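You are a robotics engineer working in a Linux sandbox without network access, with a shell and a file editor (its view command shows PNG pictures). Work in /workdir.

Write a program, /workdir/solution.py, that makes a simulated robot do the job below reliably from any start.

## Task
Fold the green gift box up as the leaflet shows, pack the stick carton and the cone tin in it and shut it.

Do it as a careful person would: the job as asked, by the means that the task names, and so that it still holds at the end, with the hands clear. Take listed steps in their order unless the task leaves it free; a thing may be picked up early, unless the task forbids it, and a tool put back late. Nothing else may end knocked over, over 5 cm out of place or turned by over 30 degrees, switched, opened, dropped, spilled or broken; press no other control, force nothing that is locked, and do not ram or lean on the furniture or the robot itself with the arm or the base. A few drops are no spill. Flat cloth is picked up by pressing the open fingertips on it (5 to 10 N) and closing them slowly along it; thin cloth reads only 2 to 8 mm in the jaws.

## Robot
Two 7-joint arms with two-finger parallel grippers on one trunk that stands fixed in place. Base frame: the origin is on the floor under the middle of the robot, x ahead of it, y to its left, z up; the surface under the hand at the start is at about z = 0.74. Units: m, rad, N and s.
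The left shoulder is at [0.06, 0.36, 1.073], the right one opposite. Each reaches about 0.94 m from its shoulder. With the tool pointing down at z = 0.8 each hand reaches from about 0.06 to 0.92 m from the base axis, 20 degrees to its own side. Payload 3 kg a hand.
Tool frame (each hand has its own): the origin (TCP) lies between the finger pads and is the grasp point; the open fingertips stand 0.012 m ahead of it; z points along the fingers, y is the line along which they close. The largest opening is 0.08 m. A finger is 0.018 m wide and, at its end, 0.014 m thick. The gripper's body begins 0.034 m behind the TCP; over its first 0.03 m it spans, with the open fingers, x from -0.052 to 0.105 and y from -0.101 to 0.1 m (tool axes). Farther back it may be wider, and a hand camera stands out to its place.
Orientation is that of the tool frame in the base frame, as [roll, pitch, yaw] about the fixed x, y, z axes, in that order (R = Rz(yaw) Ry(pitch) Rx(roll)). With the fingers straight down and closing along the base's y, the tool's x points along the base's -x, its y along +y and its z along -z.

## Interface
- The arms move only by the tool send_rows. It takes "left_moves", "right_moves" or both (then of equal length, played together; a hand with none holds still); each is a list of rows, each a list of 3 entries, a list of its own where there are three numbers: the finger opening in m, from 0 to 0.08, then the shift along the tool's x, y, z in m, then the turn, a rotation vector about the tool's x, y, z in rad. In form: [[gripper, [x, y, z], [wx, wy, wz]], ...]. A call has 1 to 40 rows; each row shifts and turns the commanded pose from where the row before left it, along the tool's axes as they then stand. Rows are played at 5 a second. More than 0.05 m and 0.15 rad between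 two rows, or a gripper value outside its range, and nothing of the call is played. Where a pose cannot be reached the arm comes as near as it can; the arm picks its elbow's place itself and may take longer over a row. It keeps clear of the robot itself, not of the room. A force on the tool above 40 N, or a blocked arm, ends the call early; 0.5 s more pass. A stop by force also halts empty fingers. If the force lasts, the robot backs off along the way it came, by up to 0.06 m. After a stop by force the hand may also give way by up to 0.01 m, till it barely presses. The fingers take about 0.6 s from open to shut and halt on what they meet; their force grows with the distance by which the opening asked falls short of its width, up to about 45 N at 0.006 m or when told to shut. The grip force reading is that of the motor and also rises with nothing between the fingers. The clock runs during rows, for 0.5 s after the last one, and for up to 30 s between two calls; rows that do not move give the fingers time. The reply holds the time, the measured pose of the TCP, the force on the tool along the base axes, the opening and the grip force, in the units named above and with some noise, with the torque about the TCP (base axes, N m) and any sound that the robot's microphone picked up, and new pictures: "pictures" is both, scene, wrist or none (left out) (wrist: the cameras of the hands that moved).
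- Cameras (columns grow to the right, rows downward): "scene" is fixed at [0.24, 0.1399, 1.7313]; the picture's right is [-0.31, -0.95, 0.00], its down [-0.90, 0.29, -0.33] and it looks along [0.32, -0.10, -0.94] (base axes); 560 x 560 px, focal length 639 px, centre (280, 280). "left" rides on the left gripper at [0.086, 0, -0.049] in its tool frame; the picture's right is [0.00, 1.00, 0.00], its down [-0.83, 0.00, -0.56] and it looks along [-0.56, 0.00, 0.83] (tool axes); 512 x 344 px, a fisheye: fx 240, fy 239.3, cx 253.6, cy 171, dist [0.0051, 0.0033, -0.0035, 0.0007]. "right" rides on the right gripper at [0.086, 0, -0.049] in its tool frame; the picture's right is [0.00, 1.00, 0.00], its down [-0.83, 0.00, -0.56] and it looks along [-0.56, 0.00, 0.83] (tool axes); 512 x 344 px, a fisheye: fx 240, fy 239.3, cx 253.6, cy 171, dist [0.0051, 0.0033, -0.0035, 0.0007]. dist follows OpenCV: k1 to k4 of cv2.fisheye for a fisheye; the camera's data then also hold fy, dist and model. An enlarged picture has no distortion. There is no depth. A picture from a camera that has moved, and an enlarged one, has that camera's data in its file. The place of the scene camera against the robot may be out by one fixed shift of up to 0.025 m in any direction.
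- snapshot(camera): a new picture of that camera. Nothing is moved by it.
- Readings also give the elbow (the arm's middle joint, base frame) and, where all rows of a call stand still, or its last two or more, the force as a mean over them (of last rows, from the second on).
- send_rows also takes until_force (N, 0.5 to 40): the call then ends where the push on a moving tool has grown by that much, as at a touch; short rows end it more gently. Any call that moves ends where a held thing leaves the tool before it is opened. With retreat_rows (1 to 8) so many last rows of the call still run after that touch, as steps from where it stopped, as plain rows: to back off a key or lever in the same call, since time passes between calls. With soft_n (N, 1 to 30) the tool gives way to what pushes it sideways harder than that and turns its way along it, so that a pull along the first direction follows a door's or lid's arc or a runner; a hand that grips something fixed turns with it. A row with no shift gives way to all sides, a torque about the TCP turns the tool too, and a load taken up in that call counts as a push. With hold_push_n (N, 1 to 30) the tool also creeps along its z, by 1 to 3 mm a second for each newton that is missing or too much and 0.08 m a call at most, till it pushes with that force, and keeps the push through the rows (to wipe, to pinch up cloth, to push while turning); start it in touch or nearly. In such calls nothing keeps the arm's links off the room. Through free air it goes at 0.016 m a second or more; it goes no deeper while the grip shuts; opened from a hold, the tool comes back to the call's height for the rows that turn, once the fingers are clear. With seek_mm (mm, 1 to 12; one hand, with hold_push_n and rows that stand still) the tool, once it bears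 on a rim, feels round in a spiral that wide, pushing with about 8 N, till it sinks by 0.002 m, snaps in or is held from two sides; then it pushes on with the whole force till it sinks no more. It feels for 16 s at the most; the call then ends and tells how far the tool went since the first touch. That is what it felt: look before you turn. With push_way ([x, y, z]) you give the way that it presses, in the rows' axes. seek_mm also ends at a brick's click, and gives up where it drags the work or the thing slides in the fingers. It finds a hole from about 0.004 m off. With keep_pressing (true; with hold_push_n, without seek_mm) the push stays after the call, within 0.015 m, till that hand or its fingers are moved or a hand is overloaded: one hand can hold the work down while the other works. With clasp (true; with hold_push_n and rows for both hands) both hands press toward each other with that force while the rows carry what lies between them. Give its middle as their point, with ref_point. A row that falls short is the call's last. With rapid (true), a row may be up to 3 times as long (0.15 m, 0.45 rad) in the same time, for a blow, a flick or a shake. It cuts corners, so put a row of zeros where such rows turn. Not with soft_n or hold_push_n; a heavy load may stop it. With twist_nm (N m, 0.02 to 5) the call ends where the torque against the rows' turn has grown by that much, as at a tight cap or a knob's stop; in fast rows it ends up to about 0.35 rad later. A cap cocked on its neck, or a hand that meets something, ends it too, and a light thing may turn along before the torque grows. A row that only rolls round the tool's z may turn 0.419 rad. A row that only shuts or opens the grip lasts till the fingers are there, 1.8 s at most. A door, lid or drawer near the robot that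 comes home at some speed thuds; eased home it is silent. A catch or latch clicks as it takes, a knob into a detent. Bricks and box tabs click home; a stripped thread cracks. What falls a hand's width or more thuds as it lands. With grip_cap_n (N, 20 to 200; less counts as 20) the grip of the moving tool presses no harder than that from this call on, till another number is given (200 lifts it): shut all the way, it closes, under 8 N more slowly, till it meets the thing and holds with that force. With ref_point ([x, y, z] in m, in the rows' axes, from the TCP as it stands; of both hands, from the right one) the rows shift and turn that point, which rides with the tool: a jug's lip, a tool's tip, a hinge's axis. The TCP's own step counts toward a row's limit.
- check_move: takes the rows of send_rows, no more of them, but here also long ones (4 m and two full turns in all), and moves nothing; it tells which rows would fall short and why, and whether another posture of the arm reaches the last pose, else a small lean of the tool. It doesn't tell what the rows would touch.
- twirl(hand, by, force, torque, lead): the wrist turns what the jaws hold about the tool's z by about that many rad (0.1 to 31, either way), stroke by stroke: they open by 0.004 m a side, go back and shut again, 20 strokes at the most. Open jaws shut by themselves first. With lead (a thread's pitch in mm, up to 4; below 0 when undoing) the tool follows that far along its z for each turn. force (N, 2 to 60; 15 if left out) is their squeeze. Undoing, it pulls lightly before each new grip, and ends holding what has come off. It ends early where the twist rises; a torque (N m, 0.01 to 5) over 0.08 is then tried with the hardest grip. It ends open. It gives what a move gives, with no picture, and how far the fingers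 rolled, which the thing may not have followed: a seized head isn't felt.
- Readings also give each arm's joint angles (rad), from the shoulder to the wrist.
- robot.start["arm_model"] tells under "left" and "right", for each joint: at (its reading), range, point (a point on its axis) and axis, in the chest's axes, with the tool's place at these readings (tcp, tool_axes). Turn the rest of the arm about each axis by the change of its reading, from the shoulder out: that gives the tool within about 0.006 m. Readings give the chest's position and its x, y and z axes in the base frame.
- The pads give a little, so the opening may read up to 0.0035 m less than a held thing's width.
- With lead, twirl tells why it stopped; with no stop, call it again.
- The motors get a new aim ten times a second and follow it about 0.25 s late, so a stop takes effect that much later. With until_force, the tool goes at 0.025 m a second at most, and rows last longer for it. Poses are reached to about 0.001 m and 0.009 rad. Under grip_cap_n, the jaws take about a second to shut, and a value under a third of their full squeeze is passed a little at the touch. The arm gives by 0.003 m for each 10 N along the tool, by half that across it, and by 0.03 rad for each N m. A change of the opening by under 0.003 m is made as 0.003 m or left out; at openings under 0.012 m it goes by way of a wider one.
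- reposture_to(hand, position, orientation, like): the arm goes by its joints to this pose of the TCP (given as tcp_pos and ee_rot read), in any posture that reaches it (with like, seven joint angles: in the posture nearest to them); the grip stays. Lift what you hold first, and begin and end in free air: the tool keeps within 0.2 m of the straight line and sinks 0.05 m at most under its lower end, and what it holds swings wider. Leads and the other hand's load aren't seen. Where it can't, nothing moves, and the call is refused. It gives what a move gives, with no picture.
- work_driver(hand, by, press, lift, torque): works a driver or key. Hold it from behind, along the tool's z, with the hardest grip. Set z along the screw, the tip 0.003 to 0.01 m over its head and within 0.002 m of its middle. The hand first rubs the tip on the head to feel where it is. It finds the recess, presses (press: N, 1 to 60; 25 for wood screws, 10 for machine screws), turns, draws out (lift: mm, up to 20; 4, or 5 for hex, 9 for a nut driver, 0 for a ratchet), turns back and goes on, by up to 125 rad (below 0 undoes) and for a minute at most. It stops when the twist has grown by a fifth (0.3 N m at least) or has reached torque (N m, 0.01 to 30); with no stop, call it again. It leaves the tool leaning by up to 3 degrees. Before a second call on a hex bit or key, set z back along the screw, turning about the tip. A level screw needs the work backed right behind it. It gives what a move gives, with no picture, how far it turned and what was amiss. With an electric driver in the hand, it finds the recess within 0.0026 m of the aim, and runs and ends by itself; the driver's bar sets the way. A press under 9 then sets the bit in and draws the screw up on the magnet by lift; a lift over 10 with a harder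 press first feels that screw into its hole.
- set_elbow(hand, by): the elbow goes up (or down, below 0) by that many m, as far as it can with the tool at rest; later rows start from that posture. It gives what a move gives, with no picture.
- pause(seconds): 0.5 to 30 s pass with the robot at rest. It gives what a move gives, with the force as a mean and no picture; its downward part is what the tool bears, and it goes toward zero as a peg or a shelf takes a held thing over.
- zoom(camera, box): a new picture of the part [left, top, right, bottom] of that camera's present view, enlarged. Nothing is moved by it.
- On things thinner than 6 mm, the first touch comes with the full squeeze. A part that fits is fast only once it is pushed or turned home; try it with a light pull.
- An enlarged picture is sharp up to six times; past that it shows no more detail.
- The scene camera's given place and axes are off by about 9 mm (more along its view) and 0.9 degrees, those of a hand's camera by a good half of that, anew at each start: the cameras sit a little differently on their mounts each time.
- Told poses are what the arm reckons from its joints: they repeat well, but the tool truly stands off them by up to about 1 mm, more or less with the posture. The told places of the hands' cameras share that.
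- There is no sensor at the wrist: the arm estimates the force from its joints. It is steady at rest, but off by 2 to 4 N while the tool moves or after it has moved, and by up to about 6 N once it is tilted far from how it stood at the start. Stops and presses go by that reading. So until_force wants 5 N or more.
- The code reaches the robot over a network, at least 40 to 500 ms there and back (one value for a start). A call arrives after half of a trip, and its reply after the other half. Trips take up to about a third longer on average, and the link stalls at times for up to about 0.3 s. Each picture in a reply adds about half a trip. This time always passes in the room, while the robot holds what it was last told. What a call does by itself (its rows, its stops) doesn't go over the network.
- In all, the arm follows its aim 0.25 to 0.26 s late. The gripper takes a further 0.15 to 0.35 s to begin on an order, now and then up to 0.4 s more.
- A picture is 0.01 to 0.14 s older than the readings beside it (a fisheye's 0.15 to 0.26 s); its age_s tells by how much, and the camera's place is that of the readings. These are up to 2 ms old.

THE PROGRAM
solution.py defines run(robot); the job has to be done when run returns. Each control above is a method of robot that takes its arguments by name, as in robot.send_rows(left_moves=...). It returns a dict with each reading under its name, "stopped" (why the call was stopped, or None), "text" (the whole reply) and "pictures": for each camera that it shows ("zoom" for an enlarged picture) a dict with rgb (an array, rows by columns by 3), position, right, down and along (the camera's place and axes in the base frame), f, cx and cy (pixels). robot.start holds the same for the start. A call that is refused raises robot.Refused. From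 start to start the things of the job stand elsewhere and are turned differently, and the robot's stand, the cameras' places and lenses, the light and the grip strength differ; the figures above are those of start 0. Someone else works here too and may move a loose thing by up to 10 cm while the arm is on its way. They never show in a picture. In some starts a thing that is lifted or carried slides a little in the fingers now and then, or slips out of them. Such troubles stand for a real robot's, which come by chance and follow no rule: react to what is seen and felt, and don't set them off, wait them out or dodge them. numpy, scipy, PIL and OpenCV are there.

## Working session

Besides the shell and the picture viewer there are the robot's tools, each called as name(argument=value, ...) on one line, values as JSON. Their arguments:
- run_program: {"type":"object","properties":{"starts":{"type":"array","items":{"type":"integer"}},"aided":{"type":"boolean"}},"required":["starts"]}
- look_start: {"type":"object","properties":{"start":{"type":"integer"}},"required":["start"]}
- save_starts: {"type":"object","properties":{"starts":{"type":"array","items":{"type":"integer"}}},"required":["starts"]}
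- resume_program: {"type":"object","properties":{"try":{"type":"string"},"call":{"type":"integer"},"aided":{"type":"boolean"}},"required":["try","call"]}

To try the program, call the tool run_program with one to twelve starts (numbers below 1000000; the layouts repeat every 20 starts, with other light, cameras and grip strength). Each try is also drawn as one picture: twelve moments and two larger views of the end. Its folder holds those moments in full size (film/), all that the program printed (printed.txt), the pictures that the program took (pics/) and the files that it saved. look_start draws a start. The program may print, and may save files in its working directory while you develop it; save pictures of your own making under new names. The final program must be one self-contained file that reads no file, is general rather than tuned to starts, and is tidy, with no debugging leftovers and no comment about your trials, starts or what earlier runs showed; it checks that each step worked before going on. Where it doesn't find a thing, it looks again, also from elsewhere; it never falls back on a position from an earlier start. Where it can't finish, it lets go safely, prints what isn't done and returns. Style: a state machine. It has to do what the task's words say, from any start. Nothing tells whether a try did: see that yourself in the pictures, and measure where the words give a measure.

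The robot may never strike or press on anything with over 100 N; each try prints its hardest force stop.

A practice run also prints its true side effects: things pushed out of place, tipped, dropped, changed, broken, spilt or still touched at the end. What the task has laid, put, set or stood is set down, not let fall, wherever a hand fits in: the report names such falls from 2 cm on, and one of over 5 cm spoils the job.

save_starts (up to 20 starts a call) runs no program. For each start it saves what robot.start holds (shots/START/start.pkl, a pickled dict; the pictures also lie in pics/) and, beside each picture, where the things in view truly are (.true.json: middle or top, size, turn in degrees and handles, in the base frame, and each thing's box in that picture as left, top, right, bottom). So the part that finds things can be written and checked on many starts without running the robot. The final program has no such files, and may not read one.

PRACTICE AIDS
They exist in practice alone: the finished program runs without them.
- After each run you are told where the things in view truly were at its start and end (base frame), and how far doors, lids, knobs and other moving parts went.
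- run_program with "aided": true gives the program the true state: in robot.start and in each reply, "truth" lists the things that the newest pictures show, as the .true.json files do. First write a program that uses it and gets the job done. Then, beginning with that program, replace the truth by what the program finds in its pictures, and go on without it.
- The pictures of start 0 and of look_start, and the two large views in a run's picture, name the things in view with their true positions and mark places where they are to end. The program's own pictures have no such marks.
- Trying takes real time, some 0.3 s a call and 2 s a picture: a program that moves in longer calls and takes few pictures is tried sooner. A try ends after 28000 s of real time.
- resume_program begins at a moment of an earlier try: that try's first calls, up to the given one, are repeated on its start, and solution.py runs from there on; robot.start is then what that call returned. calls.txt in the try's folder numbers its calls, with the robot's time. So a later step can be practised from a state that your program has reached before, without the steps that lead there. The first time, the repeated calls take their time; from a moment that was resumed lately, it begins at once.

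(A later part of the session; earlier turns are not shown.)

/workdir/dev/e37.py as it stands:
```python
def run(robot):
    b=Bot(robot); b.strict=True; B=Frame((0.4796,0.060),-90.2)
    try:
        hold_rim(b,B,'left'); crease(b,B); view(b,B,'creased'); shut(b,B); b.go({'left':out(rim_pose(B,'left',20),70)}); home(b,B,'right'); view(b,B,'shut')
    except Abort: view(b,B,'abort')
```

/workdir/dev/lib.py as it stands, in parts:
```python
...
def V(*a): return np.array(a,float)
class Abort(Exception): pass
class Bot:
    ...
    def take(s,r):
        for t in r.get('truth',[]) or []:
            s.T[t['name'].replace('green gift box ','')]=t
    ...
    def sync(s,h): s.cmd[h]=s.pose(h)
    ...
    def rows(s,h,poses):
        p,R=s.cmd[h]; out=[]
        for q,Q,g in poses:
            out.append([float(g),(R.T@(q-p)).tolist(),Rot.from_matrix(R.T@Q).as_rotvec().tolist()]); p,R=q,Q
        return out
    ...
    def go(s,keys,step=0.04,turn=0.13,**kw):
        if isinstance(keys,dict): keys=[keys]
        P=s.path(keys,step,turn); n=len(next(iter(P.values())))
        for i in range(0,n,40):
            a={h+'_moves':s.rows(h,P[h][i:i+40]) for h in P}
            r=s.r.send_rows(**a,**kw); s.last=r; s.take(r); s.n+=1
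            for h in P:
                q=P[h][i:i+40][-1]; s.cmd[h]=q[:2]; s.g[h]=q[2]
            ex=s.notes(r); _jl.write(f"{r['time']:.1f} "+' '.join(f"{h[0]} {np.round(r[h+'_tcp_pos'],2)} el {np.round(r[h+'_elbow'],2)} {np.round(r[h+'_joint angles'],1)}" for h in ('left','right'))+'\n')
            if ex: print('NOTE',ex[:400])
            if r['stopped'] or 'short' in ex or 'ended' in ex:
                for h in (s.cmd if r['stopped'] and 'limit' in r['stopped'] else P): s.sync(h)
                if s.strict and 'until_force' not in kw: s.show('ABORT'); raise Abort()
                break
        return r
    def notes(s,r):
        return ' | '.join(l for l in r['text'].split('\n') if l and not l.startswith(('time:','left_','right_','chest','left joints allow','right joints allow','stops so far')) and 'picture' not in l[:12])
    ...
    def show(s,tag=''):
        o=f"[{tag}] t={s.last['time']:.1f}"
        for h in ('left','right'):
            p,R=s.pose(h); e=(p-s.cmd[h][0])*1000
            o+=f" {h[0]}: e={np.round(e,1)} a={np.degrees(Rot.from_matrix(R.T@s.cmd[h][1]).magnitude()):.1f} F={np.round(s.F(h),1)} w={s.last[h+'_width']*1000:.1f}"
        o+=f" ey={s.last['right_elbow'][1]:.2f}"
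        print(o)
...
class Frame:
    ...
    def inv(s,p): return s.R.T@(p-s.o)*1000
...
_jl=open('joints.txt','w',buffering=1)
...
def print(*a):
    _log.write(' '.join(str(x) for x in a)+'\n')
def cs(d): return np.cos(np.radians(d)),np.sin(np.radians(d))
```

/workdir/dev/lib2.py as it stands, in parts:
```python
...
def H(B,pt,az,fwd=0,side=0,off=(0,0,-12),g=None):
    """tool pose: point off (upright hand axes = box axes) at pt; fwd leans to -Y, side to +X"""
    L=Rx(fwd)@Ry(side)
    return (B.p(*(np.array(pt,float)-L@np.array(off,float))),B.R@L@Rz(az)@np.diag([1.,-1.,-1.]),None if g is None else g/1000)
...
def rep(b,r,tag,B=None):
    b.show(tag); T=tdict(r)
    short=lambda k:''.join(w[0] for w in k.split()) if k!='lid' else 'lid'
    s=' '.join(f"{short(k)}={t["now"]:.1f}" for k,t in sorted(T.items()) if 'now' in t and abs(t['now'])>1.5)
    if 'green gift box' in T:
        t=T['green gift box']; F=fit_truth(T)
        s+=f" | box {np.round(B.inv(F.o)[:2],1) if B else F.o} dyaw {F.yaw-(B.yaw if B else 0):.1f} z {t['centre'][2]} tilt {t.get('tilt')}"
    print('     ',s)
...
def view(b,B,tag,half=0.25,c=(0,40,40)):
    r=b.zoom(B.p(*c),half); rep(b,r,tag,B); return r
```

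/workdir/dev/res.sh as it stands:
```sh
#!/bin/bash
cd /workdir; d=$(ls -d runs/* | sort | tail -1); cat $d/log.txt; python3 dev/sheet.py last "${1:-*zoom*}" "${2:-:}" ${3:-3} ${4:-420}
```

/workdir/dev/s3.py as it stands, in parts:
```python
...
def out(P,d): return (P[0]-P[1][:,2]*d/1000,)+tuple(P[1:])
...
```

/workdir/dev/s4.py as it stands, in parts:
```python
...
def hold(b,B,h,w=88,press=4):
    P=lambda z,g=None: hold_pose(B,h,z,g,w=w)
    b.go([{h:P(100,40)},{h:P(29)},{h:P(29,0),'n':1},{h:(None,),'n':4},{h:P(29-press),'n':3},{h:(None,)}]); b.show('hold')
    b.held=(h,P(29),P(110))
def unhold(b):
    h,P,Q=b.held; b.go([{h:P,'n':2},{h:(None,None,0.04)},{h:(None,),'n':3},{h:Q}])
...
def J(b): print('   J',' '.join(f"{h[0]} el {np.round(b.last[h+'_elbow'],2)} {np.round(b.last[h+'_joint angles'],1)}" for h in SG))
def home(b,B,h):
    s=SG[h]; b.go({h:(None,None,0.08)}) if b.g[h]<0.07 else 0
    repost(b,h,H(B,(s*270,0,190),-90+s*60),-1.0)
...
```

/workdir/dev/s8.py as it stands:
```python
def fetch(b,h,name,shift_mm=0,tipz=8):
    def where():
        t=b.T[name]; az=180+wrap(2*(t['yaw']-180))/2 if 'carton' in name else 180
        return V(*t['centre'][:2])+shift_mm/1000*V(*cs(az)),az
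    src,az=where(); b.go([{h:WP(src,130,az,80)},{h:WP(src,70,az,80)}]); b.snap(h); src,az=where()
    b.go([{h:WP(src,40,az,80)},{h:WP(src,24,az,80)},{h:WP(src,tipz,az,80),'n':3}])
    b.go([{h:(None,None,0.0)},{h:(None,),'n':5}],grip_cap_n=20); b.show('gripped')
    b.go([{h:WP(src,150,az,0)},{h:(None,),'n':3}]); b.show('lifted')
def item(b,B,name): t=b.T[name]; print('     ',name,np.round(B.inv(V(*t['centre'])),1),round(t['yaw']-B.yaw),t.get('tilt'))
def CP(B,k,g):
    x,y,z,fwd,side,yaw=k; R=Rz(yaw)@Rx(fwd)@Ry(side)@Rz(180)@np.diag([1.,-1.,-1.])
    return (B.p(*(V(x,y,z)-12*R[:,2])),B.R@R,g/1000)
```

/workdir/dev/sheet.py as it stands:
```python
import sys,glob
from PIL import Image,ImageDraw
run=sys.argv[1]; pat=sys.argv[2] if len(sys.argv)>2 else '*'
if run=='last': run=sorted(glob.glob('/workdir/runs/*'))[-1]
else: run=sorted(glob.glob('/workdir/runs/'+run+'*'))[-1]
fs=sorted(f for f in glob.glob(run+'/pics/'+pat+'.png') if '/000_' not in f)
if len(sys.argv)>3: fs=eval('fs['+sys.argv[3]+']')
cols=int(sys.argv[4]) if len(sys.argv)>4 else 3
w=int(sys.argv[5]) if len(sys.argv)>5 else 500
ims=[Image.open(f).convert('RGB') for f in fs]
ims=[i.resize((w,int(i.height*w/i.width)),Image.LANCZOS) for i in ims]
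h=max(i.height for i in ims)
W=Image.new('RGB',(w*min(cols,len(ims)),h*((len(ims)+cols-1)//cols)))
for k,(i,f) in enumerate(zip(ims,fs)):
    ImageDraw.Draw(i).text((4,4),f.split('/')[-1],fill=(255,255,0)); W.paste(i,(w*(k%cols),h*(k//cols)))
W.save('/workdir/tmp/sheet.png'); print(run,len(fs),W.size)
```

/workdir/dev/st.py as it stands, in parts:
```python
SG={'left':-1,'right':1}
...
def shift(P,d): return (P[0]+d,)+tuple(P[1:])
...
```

```bash
cd /workdir/dev; ./res.sh '*' -16: 4 400
```

```text
[rim] t=564.2 l: e=[1.2 0.8 2.8] a=0.2 F=[ 1.3 -0.5  9.4] w=60.1 r: e=[-0.3  0.1  0.2] a=0.0 F=[ 0.   1.8 -0.4] w=80.0 ey=-0.34
[pinch] t=571.7 l: e=[1.1 0.9 2.6] a=0.2 F=[ 1.8 -0.6  8.2] w=60.1 r: e=[1.2 0.3 2. ] a=0.2 F=[0.  2.6 5. ] w=2.7 ey=-0.29
      bw=90.0 fw=89.5 llw=95.9 low=90.3 lwt=87.7 rbe=89.5 riw=90.1 rlw=96.4 row=89.5 rwt=89.2 | box [-0. -0.] dyaw -0.0 z 0.741 tilt 0
[45] t=574.5 l: e=[1.1 1.  2.4] a=0.3 F=[ 0.3 -0.9  8.2] w=60.1 r: e=[0.5 0.1 1.9] a=0.2 F=[-0.7  1.9  5.1] w=2.7 ey=-0.29
      bw=89.1 fw=89.5 llw=95.9 low=90.2 lwt=87.7 rbe=89.5 riw=90.1 rlw=96.4 row=89.5 rwt=89.2 tf=43.7 | box [0.2 0.6] dyaw 0.2 z 0.741 tilt 0
[top] t=577.3 l: e=[1.2 1.2 2. ] a=0.3 F=[ 1.4 -0.4  4. ] w=60.1 r: e=[0.9 0.  2. ] a=0.2 F=[0.3 2.1 9. ] w=2.7 ey=-0.13
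      bw=88.8 fw=89.5 llw=95.9 low=90.1 lwt=87.7 lid=1.7 rbe=89.5 riw=90.1 rlw=96.4 row=89.5 rwt=89.2 tf=65.7 | box [1. 1.] dyaw 0.4 z 0.741 tilt 0
   J l el [0.24 0.31 1.34] [ 0.3  0.3 -0.1  2.5  1.5  0.8 -2.7] r el [ 0.07 -0.13  1.31] [ 1.9  0.7 -1.2  2.5  2.7  1.2 -3.6]
[back] t=579.6 l: e=[1.1 1.1 1.9] a=0.3 F=[0.8 0.9 3.6] w=60.1 r: e=[ 0.6 -0.   0.3] a=0.3 F=[1.  2.3 2.2] w=2.7 ey=-0.16
      bw=89.5 fw=89.5 llw=95.9 low=90.2 lwt=87.7 rbe=89.5 riw=90.1 rlw=96.4 row=89.5 rwt=89.2 tf=37.5 | box [1. 1.] dyaw 0.4 z 0.741 tilt 0
[let go] t=582.2 l: e=[1.2 1.2 1.7] a=0.3 F=[-0.2 -0.4  5.8] w=60.1 r: e=[ 0.4  0.9 -0. ] a=0.3 F=[0.6 4.  0. ] w=39.8 ey=-0.20
      bw=89.5 fw=89.5 lfe=89.7 liw=91.6 llw=95.9 low=90.2 lwt=87.7 rlw=96.4 row=89.5 rwt=89.2 tf=32.4 | box [1. 1.] dyaw 0.4 z 0.741 tilt 0
[creased] t=582.2 l: e=[1.2 1.2 1.7] a=0.3 F=[-0.2 -0.4  5.8] w=60.1 r: e=[ 0.4  0.9 -0. ] a=0.3 F=[0.6 4.  0. ] w=39.8 ey=-0.20
      bw=89.5 fw=89.5 lfe=89.8 liw=91.6 llw=95.9 low=90.3 lwt=87.7 rlw=96.4 row=89.5 rwt=89.2 tf=32.4 | box [1. 1.] dyaw 0.4 z 0.741 tilt 0
[above] t=587.1 l: e=[1.  1.1 1.5] a=0.3 F=[ 0.3 -0.3  5. ] w=60.1 r: e=[ 1.8 -0.2  0.1] a=0.3 F=[-0.8  0.2  0.3] w=69.8 ey=-0.08
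      bw=89.8 fw=89.5 llw=95.9 low=90.3 lwt=87.6 rbe=89.5 riw=90.1 rlw=96.4 row=89.5 rwt=89.2 tf=32.4 | box [1. 1.] dyaw 0.4 z 0.741 tilt 0
[10,90] t=591.4 l: e=[1.  1.2 1.4] a=0.3 F=[ 0.9 -0.4  4.1] w=60.1 r: e=[0.5 0.4 2.8] a=0.5 F=[-1.  -0.5  7.4] w=69.8 ey=-0.08
      bw=91.2 fw=89.5 llw=95.9 low=90.3 lwt=87.6 lid=13.8 rbe=89.5 riw=90.1 rlw=96.4 row=89.5 rwt=89.2 tf=77.7 | box [1. 1.] dyaw 0.4 z 0.741 tilt 0
[36,103] t=594.8 l: e=[1.  1.2 1.3] a=0.3 F=[ 1.2 -0.2  3.5] w=60.1 r: e=[-0.1  0.2  1.5] a=0.5 F=[-3.   1.8  4.5] w=70.2 ey=-0.07
      bw=91.2 fw=89.5 llw=95.9 low=90.3 lwt=87.6 lid=39.8 rbe=89.5 riw=90.1 rlw=96.4 row=89.5 rwt=89.2 tf=98.6 | box [1.4 1.2] dyaw 0.7 z 0.741 tilt 0
[56,110] t=598.6 l: e=[1.5 1.2 1.7] a=0.7 F=[ 3.5 -1.9  4.5] w=60.5 r: e=[0.  0.1 0.1] a=0.2 F=[-4.1 -1.8  3.4] w=46.4 ey=-0.07
      bw=90.2 fw=89.5 llw=95.9 low=89.8 lwt=87.4 lid=61.1 rfe=89.5 riw=90.1 rlw=96.3 row=89.5 rwt=89.2 tf=88.5 | box [ 3.  12.8] dyaw 4.2 z 0.741 tilt 0
gap 46.24596382119993
[67] t=600.6 l: e=[1.6 1.3 1.6] a=0.6 F=[ 3.2 -2.4  5.2] w=60.5 r: e=[ 0.9 -0.1  1.1] a=0.2 F=[-3.2  0.5  1.7] w=46.0 ey=-0.07
      bw=90.1 fw=89.5 llw=95.9 low=89.7 lwt=87.4 lid=69.9 rfe=89.5 riw=90.1 rlw=96.3 row=89.5 rwt=89.2 tf=87.4 | box [ 3.2 14. ] dyaw 4.7 z 0.741 tilt 0
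r 68.9150781685679
[70] t=603.1 l: e=[0.8 0.8 0.6] a=0.4 F=[ 1.8 -0.7  1.3] w=60.1 r: e=[1.7 0.9 0.7] a=0.2 F=[0.1 0.2 2. ] w=80.0 ey=-0.07
      bw=91.3 fw=89.5 llw=95.8 low=89.6 lwt=87.3 lid=70.1 rfe=89.5 riw=90.2 rlw=96.2 row=89.6 rwt=89.2 tf=53.6 | box [3.8 6.2] dyaw 1.8 z 0.741 tilt 0
[91] t=606.3 l: e=[0.3 0.8 0.2] a=0.2 F=[ 3.2 -0.5  3.1] w=60.1 r: e=[1.9 0.6 5. ] a=1.0 F=[-3.1  1.9 12. ] w=79.6 ey=-0.07
      bw=91.3 fw=90.4 llw=95.8 low=89.6 lwt=87.3 lid=86.2 rfe=89.5 riw=90.2 rlw=96.2 row=89.6 rwt=89.2 tf=44.3 | box [4.4 5.2] dyaw 1.4 z 0.741 tilt 0
[up] t=612.6 l: e=[0.4 0.8 0.1] a=0.1 F=[ 2.  -0.6  2.3] w=60.1 r: e=[1.2 0.5 0.4] a=0.2 F=[ 0.5  1.3 -0.9] w=80.0 ey=-0.10
      bw=91.2 fw=90.8 llw=95.8 low=89.6 lwt=87.3 lid=52.4 rbe=89.5 riw=90.2 rlw=96.2 row=89.6 rwt=89.2 tf=44.4 | box [4.4 5.2] dyaw 1.4 z 0.741 tilt 0
repost  [ 0.4 -0.1 -0.   2.6 -0.   0.7 -0.7] [ 0.11 -0.34  1.4 ]
[shut] t=618.2 l: e=[-0.2  0.  -0.4] a=0.1 F=[ 0.4 -1.6  1.3] w=60.1 r: e=[0. 0. 0.] a=0.0 F=[-1.  1.  0.] w=80.0 ey=-0.34
      bw=91.1 fw=90.7 llw=95.8 low=89.6 lwt=87.3 lid=52.3 riw=90.2 rlw=96.2 row=89.6 rwt=89.2 tf=44.4 | box [4.4 5. ] dyaw 1.6 z 0.741 tilt 0
/workdir/runs/075_start3 16 (1600, 1600)
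```

```bash
cd /workdir/dev; cat > s10.py <<'E'
def cpose(B,t,r,g=None,down=0): return H(B,(66,56.5-r*cs(t)[1],172.5+r*cs(t)[0]-down),180,t,55,g=g)
def crease(b,B,top=78):
    h='right'; P=lambda t,r,g=None,d=0: cpose(B,t,r,g,d)
    def M(tag,ks): rep(b,b.go(ks,pictures='wrist'),tag,B)
    M('pinch',[{h:H(B,(220,30,260),-120,0,20,g=60)},{h:H(B,(200,56,280),180,0,35,g=60)},{h:out(P(0,27,60),70)},{h:P(0,27)},{h:P(0,27,0)},{h:(None,),'n':5},{h:P(0,27,0,2),'n':2},{h:(None,)}])
    M('45',[{h:P(t,27,0,2)} for t in (3,7,12,18,24,31,38,45,45)])
    M('top',[{h:P(t,27,0,2)} for t in list(np.linspace(45,top,7)[1:])+[top,top]]); J(b)
    b.r.pause(seconds=3)
    M('back',[{h:P(t,27,0,d)} for t,d in ((72,1.5),(65,1),(58,.5),(52,0),(46,0),(46,0))])
    M('let go',[{h:(None,None,0.04)},{h:(None,),'n':3},{h:out(P(46,27),70)}])
def dvec(a): return V(-cs(a)[1],cs(a)[0])
def nvec(a): return V(*cs(a))
SAZ=180; SX=0
def shut_pose(B,th,ta,ln,g=None,r=33,lift=0):
    a=th+ta; T=V(56.5,62.7)+109.8*dvec(th); ey=nvec(ln)
    C=T+r*dvec(a)+1.5*nvec(a)+(14*(dvec(a)+ey) if a<90+ln else 0)
    if g is None: g=min(80,(T+1.5*nvec(th)-C)@nvec(th)/(ey@nvec(th)))
    M=C+ey*g/2
    return H(B,(SX,M[0],M[1]+lift),SAZ,ln,0,g=g)
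def press_pose(B,th,ln,g,r):
    C=V(56.5,62.7)+r*dvec(th)+1.5*nvec(th); M=C-nvec(ln)*g/2
    return H(B,(SX,M[0],M[1]),SAZ,ln,0,g=g)
def shut(b,B):
    h='right'
    def M(tag,ks): rep(b,b.go(ks,pictures='wrist'),tag,B)
    S=lambda th,ta,ln=0,g=60,**k: {h:shut_pose(B,th,ta,ln,g,**k),'step':0.006}
    M('above',[{h:H(B,(120,10,290),SAZ,10,25,g=60)},{h:shut_pose(B,0,42,0,60,lift=50)},{h:shut_pose(B,0,42,0,60,lift=5)},S(0,42),S(0,42)]); J(b)
    M('8,92',[S(0,52),S(0,62),S(1,72),S(4,82),S(8,92),S(8,92)])
    M('30,116',[S(13,100),S(19,108),S(25,114),S(31,118),S(31,118)])
    M('pinch',[S(31,118,0,52),S(31,118,0,45),S(31,118,0,None),S(31,118,0,None),S(31,118,0,None)])
    g=b.g[h]*1000; print('gap',g)
    M('50',[S(t,118,t-31,g) for t in (35,40,45,50,50)])
    M('58',[S(t,118,t-31,g) for t in (54,58,58)])
    M('66',[S(t,118,t-31,g) for t in (61,64,66,66)])
    R=B.R.T@b.cmd[h][1]; c=B.inv(b.cmd[h][0])+12*R[:,2]+g/2*R[:,1]*np.sign(R[1,1]); r=np.linalg.norm(c[1:]-V(56.5,62.7)); print('r',r)
    M('71',[{h:press_pose(B,t,ln,gg,r)} for t,ln,gg in ((66.5,30,g),(67,25,g+4),(68,20,g+8),(69,15,g+12),(70,10,g+16),(71,5,g+20),(72,0,g+24),(72,0,g+24))])
    M('92',[{h:press_pose(B,t,0,g+24,r)} for t in (74,77,80,83,86,88,90,91,92,92,92)])
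    b.r.pause(seconds=3)
    M('up',[{h:press_pose(B,t,0,g+24,r)} for t in (88,84,80,70)]+[{h:shift(press_pose(B,70,0,g+24,r),V(0,0,0.1))}])
def rim_pose(B,h,up=0,g=70,o=0):
    s=SG[h]; return H(B,(s*(111.8+o),0,60.6+up),-90+s*90,0,s*45,g=g)
def hold_rim(b,B,h,press=8):
    s=SG[h]; P=lambda u,o=0:rim_pose(B,h,u,o=o)
    b.go([{h:out(P(20),70)},{h:P(12)},{h:P(3),'n':2},{h:P(-2),'n':4},{h:P(-press,1.5),'n':5},{h:(None,),'n':2}]); b.show('rim')
E
./mk.sh st.py s2.py s3.py s4.py s5.py s6.py s7.py s8.py s9.py s10.py e37.py
```

```text
(no output)
```

resume_program(try="072_start3", call=220, aided=true)

```text
start 3: the program ran to its end; ended at 607 s after 14 calls; force stops 0; side effects: gift mailer lid is still touched; gift mailer flap is still touched; stick carton was let fall 3 cm into its place; picture: runs/076_start3/film.png
truly, at the start (base frame, m): green gift box middle [0.414, 0.024, 0.741], turned -93.0 degrees; stick carton middle [0.451, 0.382, 0.749], turned -108.0 degrees; green gift box inside top [0.418, 0.023, 0.743], turned -93.0 degrees; cone tin middle [0.603, -0.231, 0.749], turned 101.0 degrees; green gift box right lid wing middle [0.581, -0.104, 0.741], turned to 0.0 degrees (shut 90.0, open 0.0); green gift box right back ear middle [0.493, -0.11, 0.741], turned to 0.0 degrees (shut 90.0, open 0.0); green gift box right outer wall middle [0.407, -0.115, 0.741], turned to 0.0 degrees (shut 90.0, open 0.0); green gift box right wall top middle [0.405, -0.149, 0.741], turned to 0.0 degrees (shut 90.0, open 0.0); green gift box lid middle [0.586, 0.015, 0.741], turned to -0.0 degrees (shut 90.0, open 0.0); green gift box back wall middle [0.501, 0.019, 0.741], turned to -0.0 degrees (shut 90.0, open 0.0); green gift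 box right inner wall middle [0.404, -0.182, 0.741], turned to 0.0 degrees (shut 90.0, open 0.0); green gift box tuck flap middle [0.668, 0.011, 0.741], turned to -0.0 degrees (shut 90.0, open 0.0); green gift box left lid wing middle [0.593, 0.134, 0.741], turned to 0.0 degrees (shut 90.0, open 0.0); green gift box left back ear middle [0.506, 0.149, 0.741], turned to 0.0 degrees (shut 90.0, open 0.0); leaflet middle [0.818, -0.014, 0.873], turned -94.0 degrees; green gift box left inner wall middle [0.424, 0.23, 0.741], turned to 0.0 degrees (shut 90.0, open 0.0)
truly, at the end (base frame, m): green gift box middle [0.48, 0.056, 0.742], turned -90.0 degrees; stick carton middle [0.503, 0.071, 0.752], turned 100.0 degrees; green gift box inside top [0.484, 0.056, 0.743], turned -90.0 degrees; cone tin middle [0.461, 0.017, 0.752], turned 101.0 degrees; green gift box tuck flap middle [0.468, 0.057, 0.876], turned to 119.6 degrees (shut 90.0, open 0.0); green gift box left wall top middle [0.48, 0.162, 0.803], turned to 87.4 degrees (shut 90.0, open 0.0); green gift box left outer wall middle [0.48, 0.165, 0.772], turned to 89.6 degrees (shut 90.0, open 0.0); green gift box left inner wall middle [0.48, 0.158, 0.773], turned to 91.9 degrees (shut 90.0, open 0.0); green gift box lid middle [0.509, 0.056, 0.851], turned to 27.2 degrees (shut 90.0, open 0.0); green gift box left lid wing middle [0.489, 0.151, 0.841], turned to 95.8 degrees (shut 90.0, open 0.0); green gift box right lid wing middle [0.488, -0.038, 0.841], turned to 95.5 degrees (shut 90.0, open 0.0); green gift box back wall middle [0.536, 0.056, 0.772], turned to 91.3 degrees (shut 90.0, open 0.0); green gift box front wall middle [0.423, 0.057, 0.772], turned to 89.5 degrees (shut 90.0, open 0.0); green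 gift box right wall top middle [0.479, -0.049, 0.803], turned to 89.2 degrees (shut 90.0, open 0.0); green gift box right inner wall middle [0.479, -0.045, 0.773], turned to 90.1 degrees (shut 90.0, open 0.0); green gift box right outer wall middle [0.479, -0.052, 0.772], turned to 89.5 degrees (shut 90.0, open 0.0)
truly, parts that move: green gift box right lid wing turns from 90 (shut) to 0 (open) degrees: 0 at the start, 0 to 96.4 on the way, 95.5 at the end; green gift box right back ear turns from 90 (shut) to 0 (open) degrees: 0 at the start, 0 to 89.5 on the way, 89.5 at the end; green gift box right outer wall turns from 90 (shut) to 0 (open) degrees: 0 at the start, 0 to 89.6 on the way, 89.5 at the end; green gift box right wall top turns from 90 (shut) to 0 (open) degrees: 0 at the start, 0 to 89.2 on the way, 89.2 at the end; green gift box lid turns from 90 (shut) to 0 (open) degrees: -0 at the start, -0.4 to 30.8 on the way, 27.2 at the end; green gift box back wall turns from 90 (shut) to 0 (open) degrees: -0 at the start, -0 to 91.3 on the way, 91.3 at the end; green gift box right inner wall turns from 90 (shut) to 0 (open) degrees: 0 at the start, 0 to 90.1 on the way, 90.1 at the end; green gift box tuck flap turns from 90 (shut) to 0 (open) degrees: -0 at the start, -0.1 to 119.6 on the way, 119.6 at the end
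```

```bash
cd /workdir/dev; ./res.sh '*' -16: 4 400
```

```text
[rim] t=564.8 l: e=[1.3 1.4 3.9] a=0.4 F=[-1.1  0.  11.3] w=70.2 r: e=[-0.2  0.2  0.1] a=0.0 F=[-0.3  2.  -0.3] w=80.0 ey=-0.34
[pinch] t=575.7 l: e=[1.3 1.8 3.4] a=0.3 F=[ 0.7  1.2 10. ] w=70.2 r: e=[0.5 0.2 2.1] a=0.2 F=[0.5 2.8 6. ] w=2.7 ey=-0.30
      bw=90.0 fw=89.5 liw=91.7 llw=95.9 low=90.4 lwt=87.6 rbe=89.5 riw=90.1 rlw=96.4 rwt=89.2 | box [0.3 0. ] dyaw -0.1 z 0.741 tilt 0
[45] t=578.6 l: e=[ 0.4  0.9 -0.3] a=0.1 F=[ 0.8 -1.  -0.8] w=70.2 r: e=[ 0.9 -1.3  2.4] a=0.3 F=[ 1.1 -0.7  7.3] w=2.7 ey=-0.30
      bw=89.7 fw=89.5 lfe=89.9 liw=91.8 llw=95.9 low=90.3 lwt=87.6 lid=2.4 rbe=89.5 rlw=96.4 rwt=89.2 tf=42.5 | box [2.  2.1] dyaw 1.1 z 0.742 tilt 0
[top] t=581.2 l: e=[ 0.6  1.2 -0.1] a=0.2 F=[ 0.8  0.8 -0.1] w=70.2 r: e=[ 1.3 -1.3  2.1] a=0.4 F=[0.1 0.7 3. ] w=2.7 ey=-0.28
      bw=89.6 fw=89.5 lfe=90.0 liw=91.8 llw=95.9 low=90.4 lwt=87.5 lid=3.5 riw=90.1 rlw=96.4 rwt=89.2 tf=74.2 | box [2.3 5.1] dyaw 1.7 z 0.741 tilt 0
   J l el [0.24 0.31 1.34] [ 0.3  0.4 -0.1  2.5  1.5  0.8 -2.7] r el [ 0.2  -0.28  1.36] [ 0.5  0.2  0.1  2.5  2.7  1.1 -1.2]
[back] t=587.3 l: e=[0.5 1.2 0. ] a=0.1 F=[-0.2  0.7 -0.1] w=70.2 r: e=[ 1.1 -1.1  0.2] a=0.9 F=[1.7 1.2 0.7] w=2.7 ey=-0.29
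      bw=89.8 fw=89.5 lfe=90.0 liw=91.8 llw=95.9 low=90.4 lwt=87.5 lid=2.3 riw=90.1 rlw=96.4 rwt=89.2 tf=43.8 | box [2.  3.8] dyaw 1.0 z 0.742 tilt 0
[let go] t=590.0 l: e=[ 0.7  0.8 -0.5] a=0.2 F=[ 0.  -1.5 -2.2] w=70.2 r: e=[ 0.5  0.9 -0.1] a=0.7 F=[ 1.8  3.2 -0.3] w=39.8 ey=-0.32
      bw=89.8 fw=89.5 liw=91.9 llw=95.9 low=89.5 lwt=87.5 riw=90.1 rlw=96.3 row=89.5 rwt=89.2 tf=41.4 | box [3.6 3.6] dyaw 0.7 z 0.741 tilt 0
[creased] t=590.0 l: e=[ 0.7  0.8 -0.5] a=0.2 F=[ 0.  -1.5 -2.2] w=70.2 r: e=[ 0.5  0.9 -0.1] a=0.7 F=[ 1.8  3.2 -0.3] w=39.8 ey=-0.32
      bw=89.8 fw=89.5 liw=91.9 llw=95.9 low=89.5 lwt=87.4 riw=90.1 rlw=96.3 row=89.5 rwt=89.2 tf=41.4 | box [3.6 3.6] dyaw 0.7 z 0.741 tilt 0
[above] t=596.3 l: e=[ 0.3  0.3 -0.2] a=0.2 F=[ 1.1 -2.1 -1.8] w=70.2 r: e=[1.3 0.4 0.2] a=0.3 F=[-0.5  0.9  0.6] w=59.7 ey=-0.17
      bw=89.8 fw=89.5 liw=91.9 llw=95.9 low=89.5 lwt=87.4 rbe=89.5 riw=90.1 rlw=96.3 rwt=89.2 tf=41.3 | box [4.3 3.1] dyaw 0.6 z 0.741 tilt 0
   J l el [0.24 0.31 1.34] [ 0.3  0.4 -0.1  2.5  1.5  0.8 -2.7] r el [ 0.16 -0.17  1.32] [ 1.4  0.5 -0.7  1.8  0.4  1.   2. ]
[8,92] t=600.0 l: e=[ 0.2  0.4 -0.2] a=0.1 F=[ 1.  -2.2 -1.6] w=70.2 r: e=[ 1.4 -0.1  2.4] a=0.2 F=[-1.8  0.7  5.7] w=60.1 ey=-0.16
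      bw=90.4 fw=89.5 liw=91.9 llw=95.9 low=89.5 lwt=87.4 lid=9.7 rbe=89.5 riw=90.1 rlw=96.3 rwt=89.2 tf=84.4 | box [3.8 3.7] dyaw 0.8 z 0.741 tilt 0
[30,116] t=603.0 l: e=[ 0.1  0.4 -0.1] a=0.1 F=[ 0.7 -1.7 -1.6] w=70.2 r: e=[ 0.8 -0.3  2.1] a=0.3 F=[-2.5  0.4  5.4] w=60.1 ey=-0.16
      bw=91.3 fw=89.5 liw=91.9 llw=95.9 low=89.6 lwt=87.4 lid=30.8 riw=90.1 rlw=96.3 row=89.5 rwt=89.2 tf=113.6 | box [3.6 3.6] dyaw 0.7 z 0.741 tilt 0
NOTE stopped in row 5 (right hand): the held thing left the tool; the commanded pose is now the measured one
[ABORT] t=605.7 l: e=[ 0.3  0.4 -0.2] a=0.2 F=[ 2.3 -0.3 -0.8] w=70.2 r: e=[0. 0. 0.] a=0.0 F=[0.3 1.3 0.1] w=36.7 ey=-0.15
[abort] t=605.7 l: e=[ 0.3  0.4 -0.2] a=0.2 F=[ 2.3 -0.3 -0.8] w=70.2 r: e=[0. 0. 0.] a=0.0 F=[0.3 1.3 0.1] w=36.7 ey=-0.15
      bw=91.3 fw=89.5 liw=91.9 llw=95.8 low=89.6 lwt=87.4 lid=27.2 riw=90.1 rlw=95.5 row=89.5 rwt=89.2 tf=119.5 | box [3.6 0. ] dyaw -0.1 z 0.742 tilt 0
/workdir/runs/076_start3 13 (1600, 1600)
```

```bash
cd /workdir/dev; python3 - <<'E'
s=open('lib.py').read()
old=s[s.index("        for i in range(0,n,40):"):s.index("        return r\n    def notes")]
new='''        i=0
        while i<n:
            a={h+'_moves':s.rows(h,P[h][i:i+40]) for h in P}
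            r=s.r.send_rows(**a,**kw); s.last=r; s.take(r); s.n+=1
            for h in P:
                q=P[h][i:i+40][-1]; s.cmd[h]=q[:2]; s.g[h]=q[2]
            ex=s.notes(r); _jl.write(f"{r['time']:.1f} "+' '.join(f"{h[0]} {np.round(r[h+'_tcp_pos'],2)} el {np.round(r[h+'_elbow'],2)} {np.round(r[h+'_joint angles'],1)}" for h in ('left','right'))+'\\n')
            if ex: print('NOTE',ex[:400],'//',r['stopped'])
            if 'left the tool' in ex:
                import re
                for h in P: s.sync(h)
                i+=max(1,int(re.search(r'row (\\d+)',ex).group(1))-1); continue
            if r['stopped'] or 'short' in ex or 'ended' in ex:
                for h in (s.cmd if r['stopped'] and 'limit' in r['stopped'] else P): s.sync(h)
                if s.strict and 'until_force' not in kw: s.show('ABORT'); raise Abort()
                break
            i+=40
'''
open('lib.py','w').write(s.replace(old,new))
s=open('s10.py').read()
s=s.replace("SAZ=180","SAZ=0").replace("M('above',[{h:H(B,(120,10,290),SAZ,10,25,g=60)},","home(b,B,h)\n    M('above',[{h:H(B,(200,10,260),-10,0,0,g=60)},")
s=s.replace("    b.r.pause(seconds=3)\n    M('back'","    b.r.pause(seconds=3)\n    M('back'")
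open('s10.py','w').write(s)
E
cat > e37.py <<'E'
def run(robot):
    b=Bot(robot); b.strict=True; B=Frame((0.4796,0.060),-90.2)
    try:
        b.go([{'left':H(B,(-190,-70,140),180,0,-15,g=40)}]); hold(b,B,'left',89.5); crease(b,B); unhold(b); b.go({'left':H(B,(-220,-70,170),-150,0,-15,g=40)}); home(b,B,'left'); view(b,B,'creased'); shut(b,B); home(b,B,'right'); view(b,B,'shut')
    except Abort: view(b,B,'abort')
E
./mk.sh st.py s2.py s3.py s4.py s5.py s6.py s7.py s8.py s9.py s10.py e37.py
```

```text
(no output)
```

resume_program(try="072_start3", call=220, aided=true)

```text
start 3: the program ran to its end; ended at 565 s after 4 calls; force stops 1, the hardest at 40 N; side effects: gift mailer front is still touched; gift mailer left dust is still touched; stick carton was let fall 3 cm into its place; picture: runs/077_start3/film.png
truly, at the start (base frame, m): green gift box middle [0.414, 0.024, 0.741], turned -93.0 degrees; stick carton middle [0.451, 0.382, 0.749], turned -108.0 degrees; green gift box inside top [0.418, 0.023, 0.743], turned -93.0 degrees; cone tin middle [0.603, -0.231, 0.749], turned 101.0 degrees; green gift box right lid wing middle [0.581, -0.104, 0.741], turned to 0.0 degrees (shut 90.0, open 0.0); green gift box right back ear middle [0.493, -0.11, 0.741], turned to 0.0 degrees (shut 90.0, open 0.0); green gift box right outer wall middle [0.407, -0.115, 0.741], turned to 0.0 degrees (shut 90.0, open 0.0); green gift box right wall top middle [0.405, -0.149, 0.741], turned to 0.0 degrees (shut 90.0, open 0.0); green gift box lid middle [0.586, 0.015, 0.741], turned to -0.0 degrees (shut 90.0, open 0.0); green gift box back wall middle [0.501, 0.019, 0.741], turned to -0.0 degrees (shut 90.0, open 0.0); green gift box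 right inner wall middle [0.404, -0.182, 0.741], turned to 0.0 degrees (shut 90.0, open 0.0); green gift box tuck flap middle [0.668, 0.011, 0.741], turned to -0.0 degrees (shut 90.0, open 0.0); green gift box left lid wing middle [0.593, 0.134, 0.741], turned to 0.0 degrees (shut 90.0, open 0.0); green gift box left back ear middle [0.506, 0.149, 0.741], turned to 0.0 degrees (shut 90.0, open 0.0); leaflet middle [0.818, -0.014, 0.873], turned -94.0 degrees; green gift box left inner wall middle [0.424, 0.23, 0.741], turned to 0.0 degrees (shut 90.0, open 0.0)
truly, at the end (base frame, m): green gift box middle [0.5, 0.043, 0.741], turned -98.0 degrees; stick carton middle [0.524, 0.055, 0.752], turned 93.0 degrees; green gift box inside top [0.503, 0.043, 0.743], turned -98.0 degrees; cone tin middle [0.476, 0.009, 0.752], turned 93.0 degrees; green gift box front wall middle [0.444, 0.051, 0.772], turned to 91.0 degrees (shut 90.0, open 0.0); green gift box left wall top middle [0.514, 0.147, 0.803], turned to 87.6 degrees (shut 90.0, open 0.0); green gift box left inner wall middle [0.514, 0.144, 0.773], turned to 91.7 degrees (shut 90.0, open 0.0); green gift box left outer wall middle [0.515, 0.151, 0.772], turned to 89.6 degrees (shut 90.0, open 0.0); green gift box left lid wing middle [0.547, 0.127, 0.858], turned to 110.0 degrees (shut 90.0, open 0.0); green gift box lid middle [0.556, 0.035, 0.857], turned to -0.0 degrees (shut 90.0, open 0.0); green gift box back wall middle [0.556, 0.035, 0.772], turned to 90.0 degrees (shut 90.0, open 0.0); green gift box right lid wing middle [0.52, -0.055, 0.858], turned to 96.3 degrees (shut 90.0, open 0.0); green gift box right wall top middle [0.485, -0.061, 0.803], turned to 89.2 degrees (shut 90.0, open 0.0); green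 gift box right inner wall middle [0.485, -0.057, 0.773], turned to 90.1 degrees (shut 90.0, open 0.0); green gift box tuck flap middle [0.556, 0.035, 0.939], turned to -0.1 degrees (shut 90.0, open 0.0); green gift box right outer wall middle [0.484, -0.064, 0.772], turned to 89.5 degrees (shut 90.0, open 0.0)
truly, parts that move: green gift box right lid wing turns from 90 (shut) to 0 (open) degrees: 0 at the start, 0 to 96.4 on the way, 96.3 at the end; green gift box right back ear turns from 90 (shut) to 0 (open) degrees: 0 at the start, 0 to 89.5 on the way, 89.5 at the end; green gift box right outer wall turns from 90 (shut) to 0 (open) degrees: 0 at the start, 0 to 89.6 on the way, 89.5 at the end; green gift box right wall top turns from 90 (shut) to 0 (open) degrees: 0 at the start, 0 to 89.2 on the way, 89.2 at the end; green gift box lid turns from 90 (shut) to 0 (open) degrees: -0 at the start, -0 to 0.1 on the way, -0 at the end; green gift box back wall turns from 90 (shut) to 0 (open) degrees: -0 at the start, -0 to 90 on the way, 90 at the end; green gift box right inner wall turns from 90 (shut) to 0 (open) degrees: 0 at the start, 0 to 90.1 on the way, 90.1 at the end; green gift box tuck flap turns from 90 (shut) to 0 (open) degrees: -0 at the start, -0.1 to -0 on the way, -0.1 at the end
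```

```bash
cd /workdir/dev; ./res.sh '*' -12: 4 400
```

```text
NOTE stopped in row 6 (left hand): the force on the tool passed its limit at 40 N (the readings are from after the stop); the commanded pose is now the measured one // stopped in row 6 (left hand): the force on the tool passed its limit at 40 N (the readings are from after the stop); the commanded pose is now the measured one
[ABORT] t=563.5 l: e=[0. 0. 0.] a=0.0 F=[1.1 0.7 0.6] w=39.8 r: e=[0. 0. 0.] a=0.0 F=[-0.3  1.6 -1.2] w=80.0 ey=-0.34
[abort] t=563.5 l: e=[0. 0. 0.] a=0.0 F=[1.1 0.7 0.6] w=39.8 r: e=[0. 0. 0.] a=0.0 F=[-0.3  1.6 -1.2] w=80.0 ey=-0.34
      bw=90.0 fw=91.0 liw=91.7 llw=110.0 low=89.6 lwt=87.6 riw=90.1 rlw=96.3 row=89.5 rwt=89.2 | box [16.9 20.3] dyaw -7.8 z 0.741 tilt 0
/workdir/runs/077_start3 3 (1200, 400)
```

```bash
cd /workdir/dev; cat >> s10.py <<'E'
def wall_pose(B,h,up=0,g=None):
    s=SG[h]; return H(B,(s*105.2,-28,46+up),-90,25,0,g=g)
def hold_wall(b,B,h):
    P=lambda u,g=None:wall_pose(B,h,u,g)
    b.go([{h:out(P(20,50),90)},{h:out(P(0),35)},{h:P(0)},{h:P(0,0)},{h:(None,),'n':5},{h:P(-2),'n':2},{h:(None,)}]); b.show('wall')
def let_wall(b,B,h):
    P=lambda u,g=None:wall_pose(B,h,u,g)
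    b.go([{h:P(0),'n':2},{h:P(0,50)},{h:(None,),'n':3},{h:out(P(0),35)},{h:out(P(20,50),90)}])
E
cat > e37.py <<'E'
def run(robot):
    b=Bot(robot); b.strict=True; B=Frame((0.4796,0.060),-90.2)
    try:
        b.go([{'left':H(B,(-200,-90,170),-100,15,0,g=50)}]); hold_wall(b,B,'left'); crease(b,B); let_wall(b,B,'left'); b.go({'left':H(B,(-220,-90,170),-110,10,0,g=40)}); home(b,B,'left'); view(b,B,'creased'); shut(b,B); home(b,B,'right'); view(b,B,'shut')
    except Abort: view(b,B,'abort')
E
./mk.sh st.py s2.py s3.py s4.py s5.py s6.py s7.py s8.py s9.py s10.py e37.py
```

```text
(no output)
```

resume_program(try="072_start3", call=220, aided=true)

```text
start 3: the program ran to its end; ended at 646 s after 30 calls; force stops 0; side effects: stick carton was let fall 3 cm into its place; picture: runs/078_start3/film.png
truly, at the start (base frame, m): green gift box middle [0.414, 0.024, 0.741], turned -93.0 degrees; stick carton middle [0.451, 0.382, 0.749], turned -108.0 degrees; green gift box inside top [0.418, 0.023, 0.743], turned -93.0 degrees; cone tin middle [0.603, -0.231, 0.749], turned 101.0 degrees; green gift box right lid wing middle [0.581, -0.104, 0.741], turned to 0.0 degrees (shut 90.0, open 0.0); green gift box right back ear middle [0.493, -0.11, 0.741], turned to 0.0 degrees (shut 90.0, open 0.0); green gift box right outer wall middle [0.407, -0.115, 0.741], turned to 0.0 degrees (shut 90.0, open 0.0); green gift box right wall top middle [0.405, -0.149, 0.741], turned to 0.0 degrees (shut 90.0, open 0.0); green gift box lid middle [0.586, 0.015, 0.741], turned to -0.0 degrees (shut 90.0, open 0.0); green gift box back wall middle [0.501, 0.019, 0.741], turned to -0.0 degrees (shut 90.0, open 0.0); green gift box right inner wall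 middle [0.404, -0.182, 0.741], turned to 0.0 degrees (shut 90.0, open 0.0); green gift box tuck flap middle [0.668, 0.011, 0.741], turned to -0.0 degrees (shut 90.0, open 0.0); green gift box left lid wing middle [0.593, 0.134, 0.741], turned to 0.0 degrees (shut 90.0, open 0.0); green gift box left back ear middle [0.506, 0.149, 0.741], turned to 0.0 degrees (shut 90.0, open 0.0); leaflet middle [0.818, -0.014, 0.873], turned -94.0 degrees; green gift box left inner wall middle [0.424, 0.23, 0.741], turned to 0.0 degrees (shut 90.0, open 0.0)
truly, at the end (base frame, m): green gift box middle [0.471, 0.06, 0.741], turned -90.0 degrees; stick carton middle [0.494, 0.074, 0.752], turned 100.0 degrees; green gift box inside top [0.475, 0.06, 0.743], turned -90.0 degrees; cone tin middle [0.452, 0.018, 0.752], turned 100.0 degrees; green gift box right wall top middle [0.47, -0.045, 0.803], turned to 89.2 degrees (shut 90.0, open 0.0); green gift box left wall top middle [0.472, 0.165, 0.803], turned to 86.8 degrees (shut 90.0, open 0.0); green gift box right outer wall middle [0.47, -0.049, 0.772], turned to 89.5 degrees (shut 90.0, open 0.0); green gift box left outer wall middle [0.472, 0.168, 0.772], turned to 89.6 degrees (shut 90.0, open 0.0); green gift box right inner wall middle [0.47, -0.042, 0.773], turned to 90.1 degrees (shut 90.0, open 0.0); green gift box right lid wing middle [0.47, -0.035, 0.779], turned to 96.0 degrees (shut 90.0, open 0.0); green gift box left lid wing middle [0.472, 0.155, 0.779], turned to 95.8 degrees (shut 90.0, open 0.0); green gift box lid middle [0.471, 0.06, 0.801], turned to 90.1 degrees (shut 90.0, open 0.0); green gift box back wall middle [0.527, 0.059, 0.772], turned to 91.2 degrees (shut 90.0, open 0.0); green gift box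 tuck flap middle [0.417, 0.06, 0.773], turned to 89.5 degrees (shut 90.0, open 0.0); green gift box front wall middle [0.414, 0.06, 0.772], turned to 89.1 degrees (shut 90.0, open 0.0); leaflet middle [0.818, -0.014, 0.873], turned -94.0 degrees
truly, parts that move: green gift box right lid wing turns from 90 (shut) to 0 (open) degrees: 0 at the start, 0 to 96.4 on the way, 96 at the end; green gift box right back ear turns from 90 (shut) to 0 (open) degrees: 0 at the start, 0 to 89.5 on the way, 89.5 at the end; green gift box right outer wall turns from 90 (shut) to 0 (open) degrees: 0 at the start, 0 to 89.5 on the way, 89.5 at the end; green gift box right wall top turns from 90 (shut) to 0 (open) degrees: 0 at the start, 0 to 89.2 on the way, 89.2 at the end; green gift box lid turns from 90 (shut) to 0 (open) degrees: -0 at the start, -0.6 to 90.1 on the way, 90.1 at the end; green gift box back wall turns from 90 (shut) to 0 (open) degrees: -0 at the start, -0 to 91.3 on the way, 91.2 at the end; green gift box right inner wall turns from 90 (shut) to 0 (open) degrees: 0 at the start, 0 to 90.1 on the way, 90.1 at the end; green gift box tuck flap turns from 90 (shut) to 0 (open) degrees: -0 at the start, -0.1 to 126.7 on the way, 89.5 at the end
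```

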